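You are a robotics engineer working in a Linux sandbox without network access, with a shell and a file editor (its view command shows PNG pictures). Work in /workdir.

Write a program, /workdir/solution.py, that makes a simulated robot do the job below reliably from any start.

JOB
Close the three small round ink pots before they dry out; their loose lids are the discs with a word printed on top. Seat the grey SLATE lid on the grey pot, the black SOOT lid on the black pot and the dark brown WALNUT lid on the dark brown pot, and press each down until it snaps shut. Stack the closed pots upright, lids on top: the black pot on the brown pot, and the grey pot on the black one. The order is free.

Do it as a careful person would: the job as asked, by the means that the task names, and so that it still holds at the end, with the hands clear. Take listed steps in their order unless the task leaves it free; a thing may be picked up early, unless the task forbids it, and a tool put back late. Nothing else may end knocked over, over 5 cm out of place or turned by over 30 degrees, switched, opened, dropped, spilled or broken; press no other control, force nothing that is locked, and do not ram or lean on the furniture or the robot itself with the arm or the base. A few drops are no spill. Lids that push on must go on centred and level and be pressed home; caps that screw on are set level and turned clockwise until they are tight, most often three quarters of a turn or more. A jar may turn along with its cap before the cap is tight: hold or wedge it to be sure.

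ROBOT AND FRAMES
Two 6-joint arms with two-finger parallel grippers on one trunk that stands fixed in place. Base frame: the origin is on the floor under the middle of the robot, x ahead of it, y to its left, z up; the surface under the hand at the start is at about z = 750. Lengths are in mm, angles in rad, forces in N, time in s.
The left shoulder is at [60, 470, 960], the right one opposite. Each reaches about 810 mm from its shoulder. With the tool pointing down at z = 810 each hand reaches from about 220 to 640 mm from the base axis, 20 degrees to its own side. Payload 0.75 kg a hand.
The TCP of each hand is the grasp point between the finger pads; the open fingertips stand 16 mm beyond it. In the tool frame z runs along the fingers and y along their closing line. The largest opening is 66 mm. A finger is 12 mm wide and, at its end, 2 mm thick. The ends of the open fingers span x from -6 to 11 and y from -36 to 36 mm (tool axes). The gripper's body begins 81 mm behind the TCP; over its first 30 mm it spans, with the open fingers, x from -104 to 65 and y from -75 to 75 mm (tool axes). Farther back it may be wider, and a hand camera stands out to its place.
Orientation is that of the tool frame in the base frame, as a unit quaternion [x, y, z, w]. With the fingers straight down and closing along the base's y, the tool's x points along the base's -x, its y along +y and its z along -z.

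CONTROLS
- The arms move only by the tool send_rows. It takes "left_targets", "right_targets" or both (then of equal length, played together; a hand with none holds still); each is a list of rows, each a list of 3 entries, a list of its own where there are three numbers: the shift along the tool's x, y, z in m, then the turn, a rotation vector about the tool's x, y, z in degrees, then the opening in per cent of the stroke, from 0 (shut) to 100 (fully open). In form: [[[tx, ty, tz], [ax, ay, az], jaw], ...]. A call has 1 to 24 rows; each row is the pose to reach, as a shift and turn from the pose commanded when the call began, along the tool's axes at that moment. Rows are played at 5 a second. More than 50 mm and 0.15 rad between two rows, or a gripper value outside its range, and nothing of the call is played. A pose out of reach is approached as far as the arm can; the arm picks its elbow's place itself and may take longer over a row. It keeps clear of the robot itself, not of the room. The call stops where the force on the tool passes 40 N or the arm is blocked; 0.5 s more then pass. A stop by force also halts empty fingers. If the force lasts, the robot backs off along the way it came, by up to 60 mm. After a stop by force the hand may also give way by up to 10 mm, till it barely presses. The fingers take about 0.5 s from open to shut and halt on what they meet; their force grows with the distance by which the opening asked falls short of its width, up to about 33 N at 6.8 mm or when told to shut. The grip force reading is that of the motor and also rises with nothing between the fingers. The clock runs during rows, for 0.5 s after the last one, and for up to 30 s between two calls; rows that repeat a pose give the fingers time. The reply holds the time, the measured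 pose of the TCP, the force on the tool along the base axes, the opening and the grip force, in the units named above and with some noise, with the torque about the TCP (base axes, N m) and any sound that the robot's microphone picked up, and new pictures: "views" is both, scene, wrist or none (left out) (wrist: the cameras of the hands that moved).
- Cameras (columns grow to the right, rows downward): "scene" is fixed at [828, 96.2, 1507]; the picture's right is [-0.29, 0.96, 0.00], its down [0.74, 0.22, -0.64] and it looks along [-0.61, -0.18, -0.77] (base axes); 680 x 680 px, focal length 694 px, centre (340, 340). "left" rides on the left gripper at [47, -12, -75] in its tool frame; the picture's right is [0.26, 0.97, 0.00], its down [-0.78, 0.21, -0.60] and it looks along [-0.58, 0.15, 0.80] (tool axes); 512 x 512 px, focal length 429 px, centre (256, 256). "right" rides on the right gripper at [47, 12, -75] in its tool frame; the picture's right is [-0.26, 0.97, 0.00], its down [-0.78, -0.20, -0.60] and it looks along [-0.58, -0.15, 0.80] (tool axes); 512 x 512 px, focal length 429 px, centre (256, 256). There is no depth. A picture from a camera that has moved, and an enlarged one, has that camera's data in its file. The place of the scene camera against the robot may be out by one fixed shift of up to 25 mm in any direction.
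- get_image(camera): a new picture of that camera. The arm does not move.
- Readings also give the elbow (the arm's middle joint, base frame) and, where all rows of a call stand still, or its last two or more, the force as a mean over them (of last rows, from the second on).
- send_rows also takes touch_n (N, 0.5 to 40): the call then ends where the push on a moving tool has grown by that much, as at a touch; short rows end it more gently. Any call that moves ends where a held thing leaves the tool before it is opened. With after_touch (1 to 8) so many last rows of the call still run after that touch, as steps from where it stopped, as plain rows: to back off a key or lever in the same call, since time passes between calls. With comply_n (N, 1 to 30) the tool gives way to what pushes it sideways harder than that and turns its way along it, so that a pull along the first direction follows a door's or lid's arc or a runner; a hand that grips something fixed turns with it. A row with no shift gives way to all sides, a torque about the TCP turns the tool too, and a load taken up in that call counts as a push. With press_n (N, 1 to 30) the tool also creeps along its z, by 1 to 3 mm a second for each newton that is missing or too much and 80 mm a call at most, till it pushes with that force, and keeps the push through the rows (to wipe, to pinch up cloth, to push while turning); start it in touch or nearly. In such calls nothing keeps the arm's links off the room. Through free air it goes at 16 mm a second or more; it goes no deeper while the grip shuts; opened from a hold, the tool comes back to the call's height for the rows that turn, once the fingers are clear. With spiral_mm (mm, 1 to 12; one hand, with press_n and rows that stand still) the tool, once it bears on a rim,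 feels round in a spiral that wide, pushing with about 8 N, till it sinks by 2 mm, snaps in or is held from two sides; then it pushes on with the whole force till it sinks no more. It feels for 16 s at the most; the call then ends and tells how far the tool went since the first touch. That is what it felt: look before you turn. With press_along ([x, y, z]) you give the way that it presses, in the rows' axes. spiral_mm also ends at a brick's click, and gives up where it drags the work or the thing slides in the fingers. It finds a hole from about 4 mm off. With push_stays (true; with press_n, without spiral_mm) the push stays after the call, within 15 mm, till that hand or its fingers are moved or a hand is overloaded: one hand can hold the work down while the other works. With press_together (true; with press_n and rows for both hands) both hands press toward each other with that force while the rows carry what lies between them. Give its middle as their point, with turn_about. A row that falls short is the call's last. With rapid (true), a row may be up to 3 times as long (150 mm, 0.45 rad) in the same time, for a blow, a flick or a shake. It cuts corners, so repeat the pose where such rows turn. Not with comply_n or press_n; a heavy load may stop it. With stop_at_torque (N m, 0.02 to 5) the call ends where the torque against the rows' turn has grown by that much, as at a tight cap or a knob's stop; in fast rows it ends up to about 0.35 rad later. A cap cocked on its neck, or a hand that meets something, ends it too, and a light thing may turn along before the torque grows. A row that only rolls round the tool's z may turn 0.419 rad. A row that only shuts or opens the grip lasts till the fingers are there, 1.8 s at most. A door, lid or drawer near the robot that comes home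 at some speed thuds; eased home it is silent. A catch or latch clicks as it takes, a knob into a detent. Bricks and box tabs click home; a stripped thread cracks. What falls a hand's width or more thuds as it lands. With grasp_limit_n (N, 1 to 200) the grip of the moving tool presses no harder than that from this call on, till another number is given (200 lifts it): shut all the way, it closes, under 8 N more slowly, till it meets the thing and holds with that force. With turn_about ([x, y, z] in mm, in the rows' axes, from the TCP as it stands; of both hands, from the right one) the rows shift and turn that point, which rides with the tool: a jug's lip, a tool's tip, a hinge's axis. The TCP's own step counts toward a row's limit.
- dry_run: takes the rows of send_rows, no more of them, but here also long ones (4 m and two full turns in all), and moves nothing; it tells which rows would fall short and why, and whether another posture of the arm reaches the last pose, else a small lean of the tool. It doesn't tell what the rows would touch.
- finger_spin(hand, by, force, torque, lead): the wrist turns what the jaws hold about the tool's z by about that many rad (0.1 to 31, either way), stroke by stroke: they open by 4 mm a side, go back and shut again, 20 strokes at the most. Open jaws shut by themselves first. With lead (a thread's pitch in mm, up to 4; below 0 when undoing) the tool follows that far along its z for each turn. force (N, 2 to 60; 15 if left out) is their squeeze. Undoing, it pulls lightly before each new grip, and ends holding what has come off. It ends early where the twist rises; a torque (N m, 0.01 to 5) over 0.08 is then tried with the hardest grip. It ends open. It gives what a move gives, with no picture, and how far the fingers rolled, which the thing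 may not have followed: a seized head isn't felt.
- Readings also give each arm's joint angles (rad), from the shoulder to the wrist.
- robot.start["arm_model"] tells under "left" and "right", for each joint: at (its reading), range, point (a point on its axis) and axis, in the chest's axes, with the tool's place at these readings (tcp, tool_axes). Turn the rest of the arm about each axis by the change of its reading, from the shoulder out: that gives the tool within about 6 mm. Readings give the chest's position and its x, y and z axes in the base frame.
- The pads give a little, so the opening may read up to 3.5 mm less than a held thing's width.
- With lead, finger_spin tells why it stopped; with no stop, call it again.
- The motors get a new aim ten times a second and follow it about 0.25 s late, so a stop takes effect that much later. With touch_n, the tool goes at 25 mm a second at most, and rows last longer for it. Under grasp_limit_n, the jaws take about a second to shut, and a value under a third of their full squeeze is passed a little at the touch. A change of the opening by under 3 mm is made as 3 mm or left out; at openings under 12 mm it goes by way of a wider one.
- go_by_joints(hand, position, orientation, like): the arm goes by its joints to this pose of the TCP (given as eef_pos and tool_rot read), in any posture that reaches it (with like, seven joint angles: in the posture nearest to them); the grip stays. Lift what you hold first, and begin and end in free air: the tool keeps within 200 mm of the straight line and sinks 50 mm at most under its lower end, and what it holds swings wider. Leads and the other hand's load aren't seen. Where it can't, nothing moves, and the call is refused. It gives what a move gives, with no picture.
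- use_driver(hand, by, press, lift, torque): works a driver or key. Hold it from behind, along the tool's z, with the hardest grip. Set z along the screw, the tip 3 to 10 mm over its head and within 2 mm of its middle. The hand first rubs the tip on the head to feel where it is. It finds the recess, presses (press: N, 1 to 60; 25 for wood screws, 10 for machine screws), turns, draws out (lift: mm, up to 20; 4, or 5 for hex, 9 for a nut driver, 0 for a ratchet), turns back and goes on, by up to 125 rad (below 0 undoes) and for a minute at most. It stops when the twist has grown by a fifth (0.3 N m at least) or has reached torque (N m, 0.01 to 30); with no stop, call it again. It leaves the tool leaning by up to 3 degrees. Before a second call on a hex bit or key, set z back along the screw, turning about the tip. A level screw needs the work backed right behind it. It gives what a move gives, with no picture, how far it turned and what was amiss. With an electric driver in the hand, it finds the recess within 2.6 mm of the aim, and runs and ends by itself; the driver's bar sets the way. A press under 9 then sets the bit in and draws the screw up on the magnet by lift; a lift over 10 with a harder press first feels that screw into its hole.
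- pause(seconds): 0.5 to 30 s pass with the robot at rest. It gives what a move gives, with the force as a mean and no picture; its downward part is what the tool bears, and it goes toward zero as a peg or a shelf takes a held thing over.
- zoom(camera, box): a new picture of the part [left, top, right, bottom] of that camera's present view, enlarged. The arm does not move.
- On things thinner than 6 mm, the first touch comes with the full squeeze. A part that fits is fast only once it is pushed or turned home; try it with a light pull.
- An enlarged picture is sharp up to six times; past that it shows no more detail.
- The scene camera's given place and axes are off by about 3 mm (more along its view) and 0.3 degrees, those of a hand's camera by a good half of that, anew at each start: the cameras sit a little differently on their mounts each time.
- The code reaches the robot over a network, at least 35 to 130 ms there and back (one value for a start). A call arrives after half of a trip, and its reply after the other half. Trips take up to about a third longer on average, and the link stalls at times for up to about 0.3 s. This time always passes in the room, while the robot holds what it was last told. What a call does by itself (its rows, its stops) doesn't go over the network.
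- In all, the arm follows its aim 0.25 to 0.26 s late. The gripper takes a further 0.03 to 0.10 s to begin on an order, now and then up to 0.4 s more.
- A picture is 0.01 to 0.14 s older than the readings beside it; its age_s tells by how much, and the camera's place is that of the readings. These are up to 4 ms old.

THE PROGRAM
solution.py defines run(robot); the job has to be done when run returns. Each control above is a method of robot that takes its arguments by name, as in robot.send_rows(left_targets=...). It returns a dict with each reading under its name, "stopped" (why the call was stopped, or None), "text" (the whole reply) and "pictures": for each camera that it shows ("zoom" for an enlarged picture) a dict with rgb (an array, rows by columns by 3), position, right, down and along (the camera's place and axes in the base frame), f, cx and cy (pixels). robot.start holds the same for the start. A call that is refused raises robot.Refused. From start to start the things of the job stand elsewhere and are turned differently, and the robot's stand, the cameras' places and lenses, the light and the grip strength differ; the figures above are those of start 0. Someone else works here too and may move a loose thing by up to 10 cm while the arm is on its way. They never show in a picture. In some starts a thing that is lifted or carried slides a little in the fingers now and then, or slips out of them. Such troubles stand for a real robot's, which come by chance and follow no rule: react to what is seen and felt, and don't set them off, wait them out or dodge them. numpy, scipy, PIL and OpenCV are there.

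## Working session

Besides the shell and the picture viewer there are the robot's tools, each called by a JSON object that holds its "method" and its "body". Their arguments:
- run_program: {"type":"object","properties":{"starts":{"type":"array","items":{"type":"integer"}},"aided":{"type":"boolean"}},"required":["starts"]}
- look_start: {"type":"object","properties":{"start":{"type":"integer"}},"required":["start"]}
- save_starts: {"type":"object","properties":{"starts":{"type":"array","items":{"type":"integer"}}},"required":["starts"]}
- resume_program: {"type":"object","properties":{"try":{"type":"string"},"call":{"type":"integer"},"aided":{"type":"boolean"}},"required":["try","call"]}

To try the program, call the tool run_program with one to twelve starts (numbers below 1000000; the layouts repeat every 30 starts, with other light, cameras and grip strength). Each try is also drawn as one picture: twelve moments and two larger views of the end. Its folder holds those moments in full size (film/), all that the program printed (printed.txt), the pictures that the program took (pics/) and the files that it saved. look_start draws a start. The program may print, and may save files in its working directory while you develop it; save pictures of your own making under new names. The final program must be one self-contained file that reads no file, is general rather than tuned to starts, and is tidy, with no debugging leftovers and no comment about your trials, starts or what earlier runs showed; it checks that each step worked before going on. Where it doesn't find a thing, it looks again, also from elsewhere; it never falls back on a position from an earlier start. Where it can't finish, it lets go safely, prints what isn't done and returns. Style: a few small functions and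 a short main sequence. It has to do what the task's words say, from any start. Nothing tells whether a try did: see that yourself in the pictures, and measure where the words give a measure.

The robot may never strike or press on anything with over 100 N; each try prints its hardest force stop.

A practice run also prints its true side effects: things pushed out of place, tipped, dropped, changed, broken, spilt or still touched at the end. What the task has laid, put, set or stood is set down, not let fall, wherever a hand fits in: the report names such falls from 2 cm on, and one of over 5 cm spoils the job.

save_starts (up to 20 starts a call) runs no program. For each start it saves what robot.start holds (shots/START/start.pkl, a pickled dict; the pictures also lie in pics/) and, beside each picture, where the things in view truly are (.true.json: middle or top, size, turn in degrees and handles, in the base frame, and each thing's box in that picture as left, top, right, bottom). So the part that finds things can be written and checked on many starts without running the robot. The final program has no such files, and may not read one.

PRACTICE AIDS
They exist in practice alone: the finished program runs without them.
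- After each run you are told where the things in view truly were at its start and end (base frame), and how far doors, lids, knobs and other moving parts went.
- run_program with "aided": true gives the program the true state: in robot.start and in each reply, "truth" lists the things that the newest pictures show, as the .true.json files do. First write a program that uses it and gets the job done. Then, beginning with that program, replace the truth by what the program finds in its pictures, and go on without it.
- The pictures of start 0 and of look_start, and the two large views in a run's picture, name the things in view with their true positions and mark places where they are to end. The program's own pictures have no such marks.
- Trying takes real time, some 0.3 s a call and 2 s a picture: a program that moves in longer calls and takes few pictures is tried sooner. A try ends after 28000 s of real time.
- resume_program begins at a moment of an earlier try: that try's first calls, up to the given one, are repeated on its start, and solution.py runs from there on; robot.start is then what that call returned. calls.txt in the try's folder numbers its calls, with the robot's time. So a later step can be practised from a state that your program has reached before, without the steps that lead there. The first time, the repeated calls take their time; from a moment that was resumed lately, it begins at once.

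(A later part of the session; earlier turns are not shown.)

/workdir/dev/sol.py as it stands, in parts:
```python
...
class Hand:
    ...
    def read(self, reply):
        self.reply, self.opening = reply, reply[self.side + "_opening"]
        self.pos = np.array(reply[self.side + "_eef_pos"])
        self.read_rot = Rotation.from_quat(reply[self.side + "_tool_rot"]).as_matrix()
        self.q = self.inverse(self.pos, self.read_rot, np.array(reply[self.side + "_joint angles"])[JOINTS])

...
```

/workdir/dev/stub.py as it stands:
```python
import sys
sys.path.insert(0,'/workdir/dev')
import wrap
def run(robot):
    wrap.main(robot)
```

View /workdir/dev/ev322b.png

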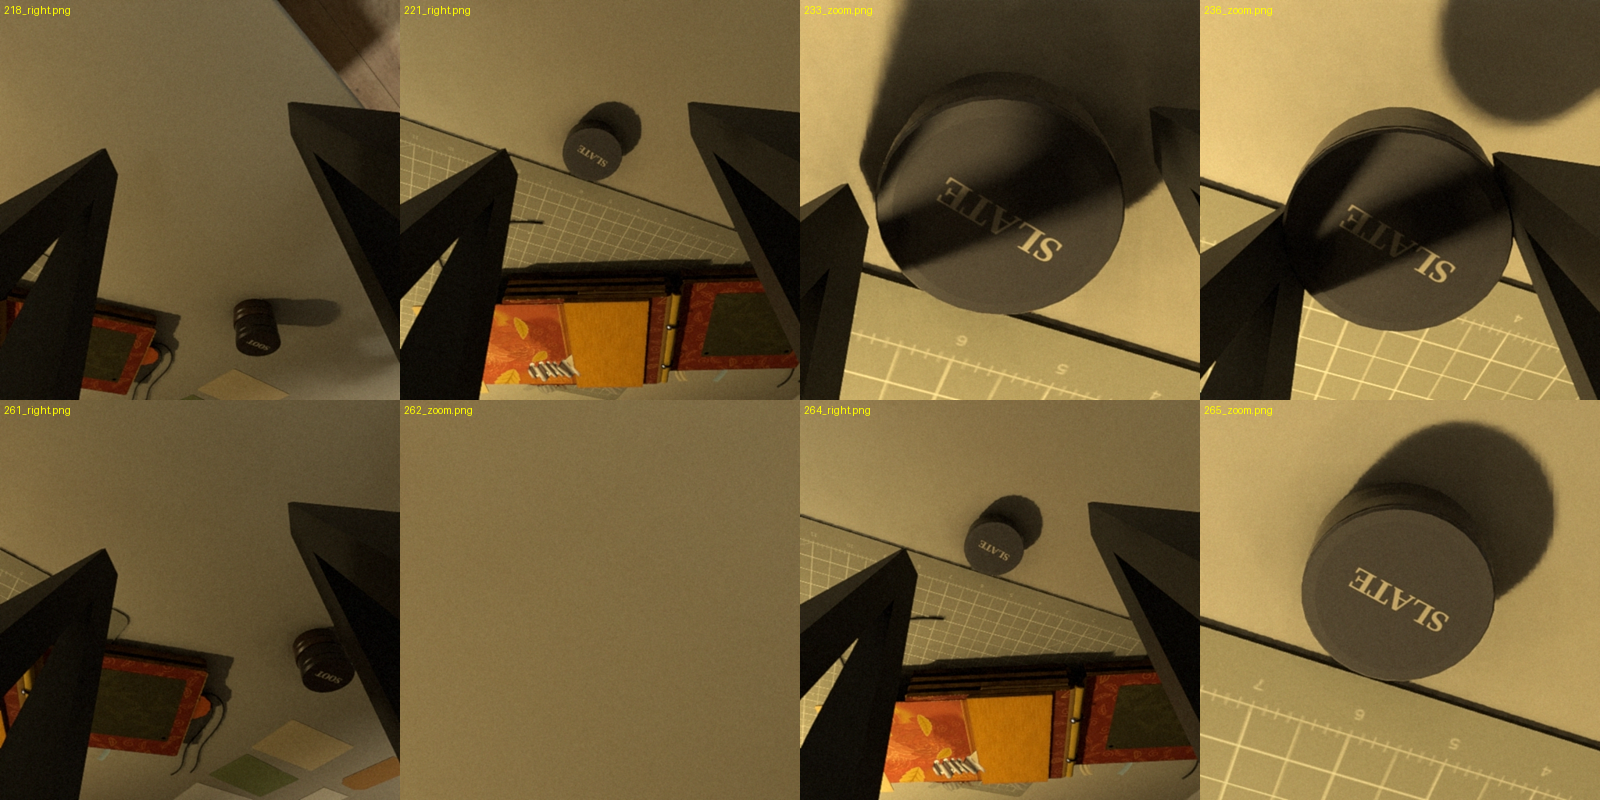

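```bash
cd /workdir && cat dev/faults.json; echo; cat dev/wrap.py
```

```text
{}

"""Development wrapper: logs what sol.py does."""
import numpy as np, cv2, pickle, functools, traceback, time
import sol
np.set_printoptions(precision=1, suppress=True, linewidth=220)
LOG=[]; IMS=[]; DATA=[]; ST={'truth':{},'clock':0,'pic':None,'calls':0,'ctx':[]}
def fmt(x):
    if isinstance(x,(float,np.floating)): return '%.2f'%x
    return str(x)
def note(*a): LOG.append('%6.1f #%d '%(ST['clock'],ST['calls'])+' '.join(map(fmt,a)))
def T(name):
    c,k=name.split(); t=ST['truth'].get(c+' ink pot'+(' lid' if k=='lid' else ''))
    return t and (t['centre'][:2],t['foot_top_z'],t['tilt'])
def draw(v,items,label,size=200):
    rgb=v.rgb.astype(float); im=(255*(rgb/max(120,np.percentile(rgb,99))).clip(0,1)**.6).astype(np.uint8).copy()
    cs,_=cv2.findContours(v.free.copy(),cv2.RETR_LIST,cv2.CHAIN_APPROX_SIMPLE); cv2.drawContours(im,cs,-1,(0,120,255),1)
    for prof,b,u in items:
        P,_,w=sol.visible_edges(prof,b,u,v.eye)
        for q,ww in zip(v.pixels(P),w): cv2.circle(im,tuple(np.rint(np.clip(q,-2000,2000)*8).astype(int)),12,(0,255,0) if ww==1 else (255,0,255),-1,cv2.LINE_AA,3)
    cv2.putText(im,label,(6,500),0,1,(255,255,0),2)
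    return im
import json
FAULTS=[]
def fault(r,k,kw,out):
    if k!='send_rows': return out
    for F in FAULTS:
        if F.get('done') or list(ST.get('names',[]))!=F.get('step'): continue
        if F['kind']=='deaf' and 'snap' in out['text']:
            F['done']=1; out['text']=out['text'].replace('snap','xxxx'); note('FAULT deaf')
        if F['kind'] in('ram','fakepop') and F['ctx'] in ST['ctx']:
            F['n']-=1
            if F['n']<=0:
                F['done']=1; key=list(kw)[0]; note('FAULT',F['kind'])
                if F['kind']=='ram':
                    d=F['d']; out=r.send_rows(**{key:[[[d[0]/1e3,d[1]/1e3,d[2]/1e3],[d[3],0,0],0]]*4+[[[0,0,0],[0,0,0],0]]*3})
                else: out['text']+='\nheard: pop'
        if F['kind']=='far' and F['ctx'] in ST['ctx']:
            F['n']-=1
            if F['n']<=0:
                F['done']=1; key=list(kw)[0]; note('FAULT far')
                out=r.send_rows(**{key:[[[-.02*i,0,0],[0,0,0],0] for i in range(1,8)]})
        if F['kind']=='slip' and F['ctx'] in ST['ctx']:
            F['n']-=1
            if F['n']<=0:
                F['done']=1; key=list(kw)[0]; note('FAULT slip')
                out=r.send_rows(**{key:[[[0,0,0],[0,0,0],80]]*4+[[[0,0,0],[0,0,0],0]]*4})
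    return out
class Proxy:
    def __init__(s,r): s.r=r; s.start=r.start; s.Refused=r.Refused
    def __getattr__(s,k):
        f=getattr(s.r,k)
        def g(**kw):
            out=f(**kw); out=fault(s.r,k,kw,out); ST['calls']+=1; ST['clock']=out.get('clock',ST['clock'])
            for t in out.get('truth',[]):
                o=ST['truth'].get(t['name']); ST['truth'][t['name']]=t
                held=any(c in ST['ctx'] for c in('pick','put_on','set_down'))
                if o and 'ink pot' in t['name'] and np.linalg.norm(np.subtract(t['centre'][:2],o['centre'][:2]))>8 and not(held and t['name'].split()[0]==ST['names'][0].split()[0]): note('MOVED',t['name'],o['centre'],t['centre'])
            if k not in('zoom','get_image'):
                ex=[l for l in out['text'].split('\n') if not l.startswith(('left_','right_','left joints allow','right joints allow','chest','clock','stops so'))]
                if ex or out['stopped']: note('TEXT',ex,out['stopped'])
            return out
        return g
def patch(o,n,after=None,before=None):
    f=getattr(o,n)
    @functools.wraps(f)
    def g(*a,**k):
        if before: before(*a,**k)
        ST['ctx'].append(n)
        try: r=f(*a,**k)
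        except sol.Trouble as e:
            if not hasattr(e,'logged'): e.logged=1; note('TROUBLE in',n,':',e)
            raise
        finally: ST['ctx'].pop()
        if after: after(r,*a,**k)
        return r
    setattr(o,n,g)
def keep(s,picture,*a): s.rgb=picture['rgb']; s.picture=picture; s.call=ST['calls']
patch(sol.View,'__init__',before=keep)
def on_fit(r,v,prof,b,u,*a):
    if 'identify' in ST['ctx']: return
    note('   fit',ST['ctx'][-1] if ST['ctx'] else '','h%.0f'%prof[-1,1],r[0],'d',r[0]-b,'tilt',np.degrees(r[1][:2]),'score',r[2])
    save(v,[(prof,r[0],r[1])],'%s %.2f'%(ST['ctx'][-1][:7],r[2]),dict(kind=ST['ctx'][-1],prof=prof,b0=b,u0=u,fit=r))
def save(v,items,label,d):
    cv2.imwrite('f%03d_%s.jpg'%(v.call,d['kind'][:5]),draw(v,items,'#%d '%v.call+label)[:,:,::-1])
    DATA.append(dict(d,call=v.call,pic={k:(cv2.imencode('.png',x)[1] if k=='rgb' else x) for k,x in v.picture.items()},eye=v.eye,axes=v.axes,free=cv2.imencode('.png',v.free)[1]))
patch(sol,'fit_body',on_fit)
def on_id(r,v,near,piles,*a):
    if not len(piles): return
    note('   id',near,*(['none'] if r is None else [r[1],r[2],np.degrees(r[3][:2]),'merit',r[0],T(r[1][-1])]))
    save(v,[] if r is None else [(sol.profile_of(r[1]),r[2],r[3])],'none' if r is None else '%s %.2f'%(r[1][-1],r[0]),dict(kind='id',near=near,piles=[list(p) for p in piles],match=r,args=a))
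patch(sol,'identify',on_id)
H,D=sol.Hand,sol.Desk
patch(H,'move',lambda r,h,*g,**k:note('  move',h.side,g[-1][0],'err',h.pos-g[-1][0],'q5 %.2f'%h.q[4],'F',np.array(h.reply[h.side+'_ft_force']).round(),'open',h.opening,*[T(n) for n in ST.get('names',[]) if 'put_on' in ST['ctx']]))
patch(D,'transfer',before=lambda d,*a:ST.update(names=a))
patch(H,'lower',lambda r,h,p,R,**k:note('  lower',h.side,p,'err',h.pos-p,'rot',np.degrees(sol.rotvec(h.rot@R.T)),'F',np.array(h.reply[h.side+'_ft_force']).round(),*[T(n) for n in ST.get('names',[]) if 'put_on' in ST['ctx']]))
patch(H,'press_shut')
patch(H,'send',lambda r,h,*a,**k:note('  press',h.load_place() if h.load else h.pos,'F',np.array(h.reply[h.side+'_ft_force']).round(),*[T(n) for n in ST.get('names',[])]) if ST['ctx'][-1:]==['press_shut'] else 0)
patch(H,'grip',lambda r,h,w:note('  grip',w,h.opening,h.reply[h.side+'_finger_force']))
patch(H,'check_load',lambda r,h:note('   load',h.load[1],np.degrees(h.load[2][:2]),'open',h.opening))
patch(D,'posture',lambda r,d,h,p,b,o:note(' posture',h.side,'cost',r[0],'skew',np.degrees(sol.rotvec(h.skew)),'lean',np.degrees(np.arcsin(-r[1][0][2,0])),'swing',np.degrees([np.arctan2(-R[1,0],-R[0,0])-h.bearing(x) for R,x in zip(r[1],b)]).round(),'rho',np.array([sol.apart(x,h.shoulder) for x in b]).round()))
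for n in('scan','inspect','hover','pick','carry','set_down','sight_under','put_on','transfer','find','move_aside','free_hands','set_down_shut','press_on'):
    if hasattr(D,n): patch(D,n,before=lambda d,*a,n=n,**k:note('='*(n=='transfer')*5+n.upper(),*[getattr(x,'side',x) for x in a if np.ndim(x)<2 and not callable(x)]))
patch(H,'sight'); patch(H,'seat')
JL=[]
_send=H.send
def send(h,path,settle=2):
    q0,c0=h.q,h.inverse(*h.command,h.q)
    try: return _send(h,path,settle)
    finally: JL.append(dict(side=h.side,ctx=list(ST['ctx']),call=ST['calls'],q0=q0,c0=c0,path=np.array(path),lead=h.lead.copy(),q=h.q,J=h.forward(h.q)[2],play=h.play.copy(),F=h.reply[h.side+'_ft_force']))
H.send=send
def experiment(robot):
    d=sol.Desk(robot)
    for _ in range(8):
        if len(d.steps_left())>2: sol.attempt(robot,d.work)
    for k,depth in enumerate((0,3,5,7,9,5,7,3)):
        for name in ('slate lid','soot lid'):
            def one():
                d.mend(); d.find(name); ST['names']=(name,name.replace('lid','pot'))
                hand=d.nearest(name); d.inspect(hand,name); prof=d.profile(name)
                rot=d.posture(hand,prof,[d.places[name]],d.obstacles(name))[1][0]
                d.hover(hand,name,rot); base=d.places[name]; dd=min(depth,prof[-1,1]-10.5)
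                for gap in (14,8,3,0,0):
                    pos,f=sol.grasp_pose(base,prof,rot); hand.lower(pos+hand.slope(base,gap)-dd*sol.UP,f); base=hand.sight(prof,base)
                    if hand.pos[2]<sol.grasp_pose(base,prof,rot)[0][2]+0.7-dd: break
                err=hand.pos-sol.grasp_pose(base,prof,rot)[0]; s0=d.ear.shut; d.taken=hand,name,base
                hand.grip(0); note('EXP',name,hand.side,'err',err@hand.rot*[1,1,-1],'tilt',np.degrees(sol.rotvec(hand.rot@rot.T))@hand.rot,'open',hand.opening,'F',hand.reply[hand.side+'_finger_force'],'POP' if d.ear.shut<s0 else '')
                hand.release()
                if k in(1,4) and d.ear.shut==s0: d.press_on(hand,name,s0+1)
            sol.attempt(robot,one)
def main(robot):
    t0=time.process_time()
    import os
    FAULTS[:]=json.load(open('/workdir/dev/faults.json')).get(os.path.basename(os.getcwd()).split('start')[-1],[]); note('cwd',os.getcwd(),len(FAULTS))
    try: (experiment if FAULTS and FAULTS[0]['kind']=='exp' else sol.run)(Proxy(robot))
    finally:
        note('END cpu',time.process_time()-t0)
        open('log.txt','w').write('\n'.join(LOG)+'\n'); pickle.dump(DATA,open('data.pkl','wb')); pickle.dump(JL,open('joints.pkl','wb'))
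```

```bash
cd /workdir && cp dev/stub.py solution.py && echo stub in place
```

```text
stub in place
```

{"method": "run_program", "body": {"starts": [322], "aided": true}}

```text
start 322: the program ran to its end; ended at 362 s after 260 calls; force stops 0; side effects: none; picture: runs/048_start322/film.png
truly, at the start (base frame, mm): walnut ink pot middle [465.0, 170.0, 758.0], turned -108.0 degrees; soot ink pot middle [463.0, 71.0, 759.0], turned -93.0 degrees; slate ink pot middle [511.0, -157.0, 757.0], turned -20.0 degrees; walnut ink pot lid middle [360.0, 140.0, 753.0], turned -90.0 degrees; soot ink pot lid middle [360.0, 0.0, 753.0], turned -90.0 degrees; slate ink pot lid middle [360.0, -140.0, 753.0], turned -90.0 degrees; washi tape roll middle [410.0, -260.0, 757.0], turned -90.0 degrees; chipboard card middle [595.0, 295.0, 750.0], turned -87.0 degrees; journal card middle [635.0, 79.0, 766.0], turned 114.0 degrees; album tie middle [643.0, 181.0, 752.0]; red album page middle [644.0, 63.0, 766.0], turned to 180.5 degrees (shut 0.0, open 180.0); album cover middle [642.0, 63.0, 756.0], turned to 180.5 degrees (shut 0.0, open 180.0); album tie middle [659.0, -207.0, 753.0]; album tie middle [662.0, 173.0, 752.0]; striped album page middle [710.0, -83.0, 782.0], turned to -0.0 degrees (shut 0.0, open 180.0); olive album page middle [707.0, -83.0, 773.0], turned to -0.0 degrees (shut 0.0, open 180.0)
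truly, at the end (base frame, mm): walnut ink pot middle [464.0, 170.0, 758.0], turned -108.0 degrees; soot ink pot middle [463.0, 169.0, 777.0], turned -84.0 degrees; slate ink pot middle [463.0, 169.0, 795.0], turned 23.0 degrees; walnut ink pot lid middle [464.0, 170.0, 764.0], turned -79.0 degrees; soot ink pot lid middle [463.0, 169.0, 784.0], turned -76.0 degrees; washi tape roll middle [410.0, -260.0, 757.0], turned -90.0 degrees; slate ink pot lid middle [463.0, 169.0, 800.0], turned -61.0 degrees; rubber stamp middle [575.0, -525.0, 764.0], turned -84.0 degrees; chipboard card middle [595.0, 295.0, 750.0], turned -87.0 degrees; rubber stamp middle [635.0, -522.0, 764.0], turned -95.0 degrees
truly, parts that move: red album page turns from 0 (shut) to 180 (open) degrees: 180.5 at the start, 180.5 to 180.5 on the way, 180.5 at the end; album cover turns from 0 (shut) to 180 (open) degrees: 180.5 at the start, 180.5 to 180.5 on the way, 180.5 at the end; striped album page turns from 0 (shut) to 180 (open) degrees: -0 at the start, -0 to -0 on the way, -0 at the end; olive album page turns from 0 (shut) to 180 (open) degrees: -0 at the start, -0 to -0 on the way, -0 at the end; brown album page turns from 0 (shut) to 180 (open) degrees: -0 at the start, -0 to -0 on the way, -0 at the end
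The pots are closed and stacked.
```

```bash
cd /workdir && cp dev/sol.py solution.py && cmp solution.py dev/sol_v45.py && d=$(ls -d runs/048_* | head -1) && cat $d/printed.txt && grep -n "TROUBLE" $d/log.txt && grep -B24 -A30 "TROUBLE" $d/log.txt | cut -c1-200 | head -120
```

```text
The pots are closed and stacked.
```

```bash
cd /workdir && grep -A22 "SET_DOWN" runs/048_start322/log.txt | cut -c1-200 | head -60; echo; echo "== z errors of set-down steps in all logged runs of the last version"; python - <<'E'
import glob,re
rows=[]
for f in sorted(glob.glob('runs/04[0-8]_*/log.txt')):
    L=open(f).read().split('\n'); on=False; errs=[]
    for l in L:
        if 'SET_DOWN ' in l: on=True; errs=[]; head=l
        elif on and ' lower ' in l:
            m=re.search(r'err \[([^\]]*)\]',l); errs.append(float(m.group(1).split()[2]))
        elif on and (' grip' in l or 'TROUBLE' in l):
            on=False; print(f.split('/')[1],head[14:70],errs,'TROUBLE' if 'TROUBLE' in l else '')
E
```

```text
 279.8 #195 SET_DOWN right slate lid [361.6   1.9 750. ]
 279.8 #195  posture right cost 0.00 skew [ 2.3 -0.   0.1] lean -0.00 swing [0.] rho [560.]
 279.8 #195 CARRY right slate lid [361.6   1.9 781.8]
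 281.9 #196   move right [ 485.9 -128.1  806.3] err [-0.9 -1.6 -2.4] q5 1.22 F [17. 14. -7.] open 40.60
 283.5 #197   move right [ 461.3 -101.7  806.3] err [ 1.6 -3.2  2.3] q5 1.21 F [10.  9. -6.] open 40.60
 285.2 #198   move right [436.7 -75.3 806.3] err [0.5 0.9 3.3] q5 1.21 F [-15. -15.   2.] open 40.60
 286.8 #199   move right [412.  -49.  806.3] err [0.5 0.9 0.3] q5 1.24 F [-17. -21.   1.] open 40.60
 288.4 #200   move right [387.4 -22.6 806.3] err [ 1.1 -0.7  0.9] q5 1.26 F [-18. -22.   1.] open 40.60
 290.3 #201   move right [362.7   3.7 806.1] err [ 0.4  0.2 -0.1] q5 1.27 F [-17. -26.   0.] open 40.60
 291.7 #202   lower right [362.7   3.7 794.1] err [ 0.2  0.9 -0.4] rot [-0.1  0.1 -0.2] F [-14. -22.   3.]
 293.1 #203   lower right [362.7   3.7 784.1] err [0.8 2.2 2.6] rot [ 0.4 -0.2  0.2] F [4. 6. 4.]
 294.5 #204   lower right [362.7   3.7 778.1] err [-0.1  0.7 -0.8] rot [ 0.2 -0.1  0.2] F [5. 7. 5.]
 295.9 #205   lower right [362.7   3.7 775.1] err [-1.1  0.1  0. ] rot [-0.  -0.1 -0.2] F [4. 7. 5.]
 298.4 #206   grip 56.00 55.70 0.10
 300.0 #207   move right [361.5   3.8 809.9] err [ 0.1  0.6 -2.5] q5 1.29 F [ 1.  1. -8.] open 55.70
 300.0 #207 FREE_HANDS
 300.0 #207 =====TRANSFER slate lid soot lid
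 300.0 #207 FIND slate lid soot lid
 300.0 #207  posture left cost 0.00 skew [-2.4 -0.9  0. ] lean -0.00 swing [0. 0.] rho [556. 504.]
 300.0 #207  posture right cost 61.72 skew [ 2.3 -0.   0.1] lean 43.54 swing [80.  0.] rho [559. 756.]
 304.2 #208   move right [ 300. -430.  980.] err [2. 2. 1.] q5 1.29 F [13.  3.  2.] open 55.70
 304.2 #208 INSPECT left slate lid
 304.2 #208 SCAN left [360.5   1.9 766.8] 130.00

== z errors of set-down steps in all logged runs of the last version
045_start314 _DOWN right soot lid [363.3  -2.3 750. ] [-9.4, -0.3, -0.8, 1.4] 
046_start232 T_DOWN right slate lid [361.5   1.8 750. ] [3.8, -3.8, 1.7, 2.2] 
046_start233 T_DOWN right soot lid [361.8   5.5 750. ] [-1.4, -3.1, -0.5, 1.0] 
046_start234 T_DOWN right slate lid [360.9   2.3 750. ] [-1.2, 1.2, -2.6, -0.9] 
046_start235 T_DOWN right slate lid [361.    2.4 750. ] [0.2, 1.8, 1.9, -1.4] 
046_start236 T_DOWN right soot lid [361.4   1.4 750. ] [-0.5, -0.6, -2.9, -0.2] 
046_start236 T_DOWN right slate lid [357.9   3.5 750. ] [2.5, 0.9, -0.3, -1.9] 
046_start237 T_DOWN right slate lid [312.3   1.2 750. ] [2.9, -2.7, 0.6, -0.4] 
046_start238 T_DOWN right soot lid [412.   -0.4 750. ] [1.2, 0.6, -3.3, -0.2] 
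046_start238 T_DOWN right slate lid [412.   -0.4 750. ] [-6.1, 3.1, 1.1, 0.3] 
046_start239 T_DOWN right slate lid [310.2   0.  750. ] [-1.9, -0.1, -0.0, -1.7] 
048_start322 T_DOWN right slate lid [361.6   1.9 750. ] [-0.4, 2.6, -0.8, 0.0] 
```

```bash
cd /workdir && cat > solution.py <<'E'
def run(robot):
    s = robot.start
    print(s["clock"], s["right_eef_pos"], s["right_ft_force"], s["right_opening"], s["right_joint angles"])
    print([(t["name"], t["centre"], t["foot_top_z"]) for t in s.get("truth", []) if "slate" in t["name"]])
E
```

```text
(no output)
```

{"method": "resume_program", "body": {"try": "047_start322", "call": 210}}

```text
start 322: the program ran to its end; ended at 289 s after 0 calls; force stops 0; side effects: ink pot is still touched; ink pot/cap is still touched; picture: runs/049_start322/film.png
truly, at the start (base frame, mm): walnut ink pot middle [465.0, 170.0, 758.0], turned -108.0 degrees; soot ink pot middle [463.0, 71.0, 759.0], turned -93.0 degrees; slate ink pot middle [511.0, -157.0, 757.0], turned -20.0 degrees; walnut ink pot lid middle [360.0, 140.0, 753.0], turned -90.0 degrees; soot ink pot lid middle [360.0, 0.0, 753.0], turned -90.0 degrees; slate ink pot lid middle [360.0, -140.0, 753.0], turned -90.0 degrees; washi tape roll middle [410.0, -260.0, 757.0], turned -90.0 degrees; chipboard card middle [595.0, 295.0, 750.0], turned -87.0 degrees; journal card middle [635.0, 79.0, 766.0], turned 114.0 degrees; album tie middle [643.0, 181.0, 752.0]; red album page middle [644.0, 63.0, 766.0], turned to 180.5 degrees (shut 0.0, open 180.0); album cover middle [642.0, 63.0, 756.0], turned to 180.5 degrees (shut 0.0, open 180.0); album tie middle [659.0, -207.0, 753.0]; album tie middle [662.0, 173.0, 752.0]; striped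 album page middle [710.0, -83.0, 782.0], turned to -0.0 degrees (shut 0.0, open 180.0); olive album page middle [707.0, -83.0, 773.0], turned to -0.0 degrees (shut 0.0, open 180.0)
truly, at the end (base frame, mm): walnut ink pot middle [465.0, 170.0, 758.0], turned -109.0 degrees; soot ink pot middle [465.0, 171.0, 777.0], turned -93.0 degrees; slate ink pot middle [364.0, -1.0, 790.0], turned 3.0 degrees; walnut ink pot lid middle [465.0, 170.0, 764.0], turned -79.0 degrees; soot ink pot lid middle [465.0, 171.0, 784.0], turned -79.0 degrees; slate ink pot lid middle [364.0, -1.0, 796.0], turned -81.0 degrees; washi tape roll middle [410.0, -260.0, 757.0], turned -90.0 degrees; journal card middle [635.0, 79.0, 766.0], turned 114.0 degrees; red album page middle [644.0, 63.0, 766.0], turned to 180.5 degrees (shut 0.0, open 180.0); album cover middle [642.0, 63.0, 756.0], turned to 180.5 degrees (shut 0.0, open 180.0); album tie middle [643.0, 181.0, 752.0]; album tie middle [662.0, 173.0, 752.0]; paper bag album middle [706.0, -80.0, 767.0], turned -66.0 degrees; olive album page middle [707.0, -83.0, 773.0], turned to -0.0 degrees (shut 0.0, open 180.0); striped album page middle [710.0, -83.0, 782.0], turned to -0.0 degrees (shut 0.0, open 180.0); brown album page middle [708.0, -83.0, 764.0], turned to -0.0 degrees (shut 0.0, open 180.0)
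truly, parts that move: red album page turns from 0 (shut) to 180 (open) degrees: 180.5 at the start, 180.5 to 180.5 on the way, 180.5 at the end; album cover turns from 0 (shut) to 180 (open) degrees: 180.5 at the start, 180.5 to 180.5 on the way, 180.5 at the end; striped album page turns from 0 (shut) to 180 (open) degrees: -0 at the start, -0 to -0 on the way, -0 at the end; olive album page turns from 0 (shut) to 180 (open) degrees: -0 at the start, -0 to -0 on the way, -0 at the end; brown album page turns from 0 (shut) to 180 (open) degrees: -0 at the start, -0 to -0 on the way, -0 at the end
289.3 [363.1, 0.8, 802.9] [-15.8, -24.5, 0.8] 39.8 [0.984, 0.93, 0.0, 0.942, 0.044, 1.283, -0.031]
[]
```

{"method": "resume_program", "body": {"try": "047_start322", "call": 211}}

```text
start 322: the program ran to its end; ended at 291 s after 0 calls; force stops 0; side effects: ink pot is still touched; ink pot/cap is still touched; picture: runs/050_start322/film.png
truly, at the start (base frame, mm): walnut ink pot middle [465.0, 170.0, 758.0], turned -108.0 degrees; soot ink pot middle [463.0, 71.0, 759.0], turned -93.0 degrees; slate ink pot middle [511.0, -157.0, 757.0], turned -20.0 degrees; walnut ink pot lid middle [360.0, 140.0, 753.0], turned -90.0 degrees; soot ink pot lid middle [360.0, 0.0, 753.0], turned -90.0 degrees; slate ink pot lid middle [360.0, -140.0, 753.0], turned -90.0 degrees; washi tape roll middle [410.0, -260.0, 757.0], turned -90.0 degrees; chipboard card middle [595.0, 295.0, 750.0], turned -87.0 degrees; journal card middle [635.0, 79.0, 766.0], turned 114.0 degrees; album tie middle [643.0, 181.0, 752.0]; red album page middle [644.0, 63.0, 766.0], turned to 180.5 degrees (shut 0.0, open 180.0); album cover middle [642.0, 63.0, 756.0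], turned to 180.5 degrees (shut 0.0, open 180.0); album tie middle [659.0, -207.0, 753.0]; album tie middle [662.0, 173.0, 752.0]; striped album page middle [710.0, -83.0, 782.0], turned to -0.0 degrees (shut 0.0, open 180.0); olive album page middle [707.0, -83.0, 773.0], turned to -0.0 degrees (shut 0.0, open 180.0)
truly, at the end (base frame, mm): walnut ink pot middle [465.0, 170.0, 758.0], turned -109.0 degrees; soot ink pot middle [465.0, 171.0, 777.0], turned -93.0 degrees; slate ink pot middle [363.0, 1.0, 777.0], turned 3.0 degrees; walnut ink pot lid middle [465.0, 170.0, 764.0], turned -79.0 degrees; soot ink pot lid middle [465.0, 171.0, 784.0], turned -79.0 degrees; slate ink pot lid middle [363.0, 2.0, 782.0], turned -81.0 degrees; washi tape roll middle [410.0, -260.0, 757.0], turned -90.0 degrees; journal card middle [635.0, 79.0, 766.0], turned 114.0 degrees; album cover middle [642.0, 63.0, 756.0], turned to 180.5 degrees (shut 0.0, open 180.0); red album page middle [644.0, 63.0, 766.0], turned to 180.5 degrees (shut 0.0, open 180.0); album tie middle [643.0, 181.0, 752.0]; album tie middle [662.0, 173.0, 752.0]; colored pencil middle [385.0, 684.0, 753.0], turned -117.0 degrees; paper bag album middle [706.0, -80.0, 767.0], turned -66.0 degrees; olive album page middle [707.0, -83.0, 773.0], turned to -0.0 degrees (shut 0.0, open 180.0); brown album page middle [708.0, -83.0, 764.0], turned to -0.0 degrees (shut 0.0, open 180.0)
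truly, parts that move: red album page turns from 0 (shut) to 180 (open) degrees: 180.5 at the start, 180.5 to 180.5 on the way, 180.5 at the end; album cover turns from 0 (shut) to 180 (open) degrees: 180.5 at the start, 180.5 to 180.5 on the way, 180.5 at the end; striped album page turns from 0 (shut) to 180 (open) degrees: -0 at the start, -0 to -0 on the way, -0 at the end; olive album page turns from 0 (shut) to 180 (open) degrees: -0 at the start, -0 to -0 on the way, -0 at the end; brown album page turns from 0 (shut) to 180 (open) degrees: -0 at the start, -0 to -0 on the way, -0 at the end
290.8 [362.6, 3.1, 789.4] [-14.1, -22.4, 3.1] 39.8 [0.986, 0.965, 0.0, 0.92, 0.044, 1.279, -0.031]
[]
```

{"method": "resume_program", "body": {"try": "047_start322", "call": 212}}

```text
start 322: the program ran to its end; ended at 292 s after 0 calls; force stops 0; side effects: ink pot is still touched; ink pot/cap is still touched; ink pot/cap does not stay where it was left; ink pot does not stay where it was left; picture: runs/051_start322/film.png
truly, at the start (base frame, mm): walnut ink pot middle [465.0, 170.0, 758.0], turned -108.0 degrees; soot ink pot middle [463.0, 71.0, 759.0], turned -93.0 degrees; slate ink pot middle [511.0, -157.0, 757.0], turned -20.0 degrees; walnut ink pot lid middle [360.0, 140.0, 753.0], turned -90.0 degrees; soot ink pot lid middle [360.0, 0.0, 753.0], turned -90.0 degrees; slate ink pot lid middle [360.0, -140.0, 753.0], turned -90.0 degrees; washi tape roll middle [410.0, -260.0, 757.0], turned -90.0 degrees; chipboard card middle [595.0, 295.0, 750.0], turned -87.0 degrees; journal card middle [635.0, 79.0, 766.0], turned 114.0 degrees; album tie middle [643.0, 181.0, 752.0]; red album page middle [644.0, 63.0, 766.0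], turned to 180.5 degrees (shut 0.0, open 180.0); album cover middle [642.0, 63.0, 756.0], turned to 180.5 degrees (shut 0.0, open 180.0); album tie middle [659.0, -207.0, 753.0]; album tie middle [662.0, 173.0, 752.0]; striped album page middle [710.0, -83.0, 782.0], turned to -0.0 degrees (shut 0.0, open 180.0); olive album page middle [707.0, -83.0, 773.0], turned to -0.0 degrees (shut 0.0, open 180.0)
truly, at the end (base frame, mm): walnut ink pot middle [465.0, 170.0, 758.0], turned -109.0 degrees; soot ink pot middle [465.0, 171.0, 777.0], turned -93.0 degrees; slate ink pot middle [365.0, 7.0, 774.0], turned 3.0 degrees; walnut ink pot lid middle [465.0, 170.0, 764.0], turned -79.0 degrees; soot ink pot lid middle [465.0, 171.0, 784.0], turned -79.0 degrees; slate ink pot lid middle [365.0, 7.0, 780.0], turned -81.0 degrees; washi tape roll middle [410.0, -260.0, 757.0], turned -90.0 degrees; journal card middle [635.0, 79.0, 766.0], turned 114.0 degrees; album cover middle [642.0, 63.0, 756.0], turned to 180.5 degrees (shut 0.0, open 180.0); red album page middle [644.0, 63.0, 766.0], turned to 180.5 degrees (shut 0.0, open 180.0); album tie middle [643.0, 181.0, 752.0]; album tie middle [662.0, 173.0, 752.0]; colored pencil middle [385.0, 684.0, 753.0], turned -117.0 degrees; paper bag album middle [706.0, -80.0, 767.0], turned -66.0 degrees; olive album page middle [707.0, -83.0, 773.0], turned to -0.0 degrees (shut 0.0, open 180.0); brown album page middle [708.0, -83.0, 764.0], turned to -0.0 degrees (shut 0.0, open 180.0)
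truly, parts that move: red album page turns from 0 (shut) to 180 (open) degrees: 180.5 at the start, 180.5 to 180.5 on the way, 180.5 at the end; album cover turns from 0 (shut) to 180 (open) degrees: 180.5 at the start, 180.5 to 180.5 on the way, 180.5 at the end; striped album page turns from 0 (shut) to 180 (open) degrees: -0 at the start, -0 to -0 on the way, -0 at the end; olive album page turns from 0 (shut) to 180 (open) degrees: -0 at the start, -0 to -0 on the way, -0 at the end; brown album page turns from 0 (shut) to 180 (open) degrees: -0 at the start, -0 to -0 on the way, -0 at the end
292.2 [364.6, 8.6, 787.2] [4.6, 6.1, 4.8] 39.8 [0.988, 0.969, 0.0, 0.922, 0.049, 1.246, -0.031]
[]
```

{"method": "resume_program", "body": {"try": "047_start322", "call": 213}}

```text
start 322: the program ran to its end; ended at 294 s after 0 calls; force stops 0; side effects: ink pot is still touched; ink pot/cap is still touched; picture: runs/052_start322/film.png
truly, at the start (base frame, mm): walnut ink pot middle [465.0, 170.0, 758.0], turned -108.0 degrees; soot ink pot middle [463.0, 71.0, 759.0], turned -93.0 degrees; slate ink pot middle [511.0, -157.0, 757.0], turned -20.0 degrees; walnut ink pot lid middle [360.0, 140.0, 753.0], turned -90.0 degrees; soot ink pot lid middle [360.0, 0.0, 753.0], turned -90.0 degrees; slate ink pot lid middle [360.0, -140.0, 753.0], turned -90.0 degrees; washi tape roll middle [410.0, -260.0, 757.0], turned -90.0 degrees; chipboard card middle [595.0, 295.0, 750.0], turned -87.0 degrees; journal card middle [635.0, 79.0, 766.0], turned 114.0 degrees; album tie middle [643.0, 181.0, 752.0]; red album page middle [644.0, 63.0, 766.0], turned to 180.5 degrees (shut 0.0, open 180.0); album cover middle [642.0, 63.0, 756.0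], turned to 180.5 degrees (shut 0.0, open 180.0); album tie middle [659.0, -207.0, 753.0]; album tie middle [662.0, 173.0, 752.0]; striped album page middle [710.0, -83.0, 782.0], turned to -0.0 degrees (shut 0.0, open 180.0); olive album page middle [707.0, -83.0, 773.0], turned to -0.0 degrees (shut 0.0, open 180.0)
truly, at the end (base frame, mm): walnut ink pot middle [465.0, 170.0, 758.0], turned -109.0 degrees; soot ink pot middle [465.0, 171.0, 777.0], turned -93.0 degrees; slate ink pot middle [364.0, 6.0, 786.0], turned 5.0 degrees; walnut ink pot lid middle [465.0, 170.0, 764.0], turned -79.0 degrees; soot ink pot lid middle [465.0, 171.0, 784.0], turned -79.0 degrees; slate ink pot lid middle [364.0, 6.0, 792.0], turned -78.0 degrees; washi tape roll middle [410.0, -260.0, 757.0], turned -90.0 degrees; journal card middle [635.0, 79.0, 766.0], turned 114.0 degrees; red album page middle [644.0, 63.0, 766.0], turned to 180.5 degrees (shut 0.0, open 180.0); album cover middle [642.0, 63.0, 756.0], turned to 180.5 degrees (shut 0.0, open 180.0); album tie middle [643.0, 181.0, 752.0]; album tie middle [662.0, 173.0, 752.0]; colored pencil middle [385.0, 684.0, 753.0], turned -117.0 degrees; paper bag album middle [706.0, -80.0, 767.0], turned -66.0 degrees; olive album page middle [707.0, -83.0, 773.0], turned to -0.0 degrees (shut 0.0, open 180.0); brown album page middle [708.0, -83.0, 764.0], turned to -0.0 degrees (shut 0.0, open 180.0)
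truly, parts that move: red album page turns from 0 (shut) to 180 (open) degrees: 180.5 at the start, 180.5 to 180.5 on the way, 180.5 at the end; album cover turns from 0 (shut) to 180 (open) degrees: 180.5 at the start, 180.5 to 180.5 on the way, 180.5 at the end; striped album page turns from 0 (shut) to 180 (open) degrees: -0 at the start, -0 to -0 on the way, -0 at the end; olive album page turns from 0 (shut) to 180 (open) degrees: -0 at the start, -0 to -0 on the way, -0 at the end; brown album page turns from 0 (shut) to 180 (open) degrees: -0 at the start, -0 to -0 on the way, -0 at the end
293.6 [364.0, 8.2, 799.1] [-2.0, -3.9, -8.8] 39.7 [0.988, 0.956, 0.0, 0.904, 0.049, 1.283, -0.031]
[]
```

```bash
cd /workdir && cp dev/sol.py solution.py && cmp solution.py dev/sol_v45.py && cmp solution.py runs/047_start322/solution.py && echo restored
```

```text
restored
```

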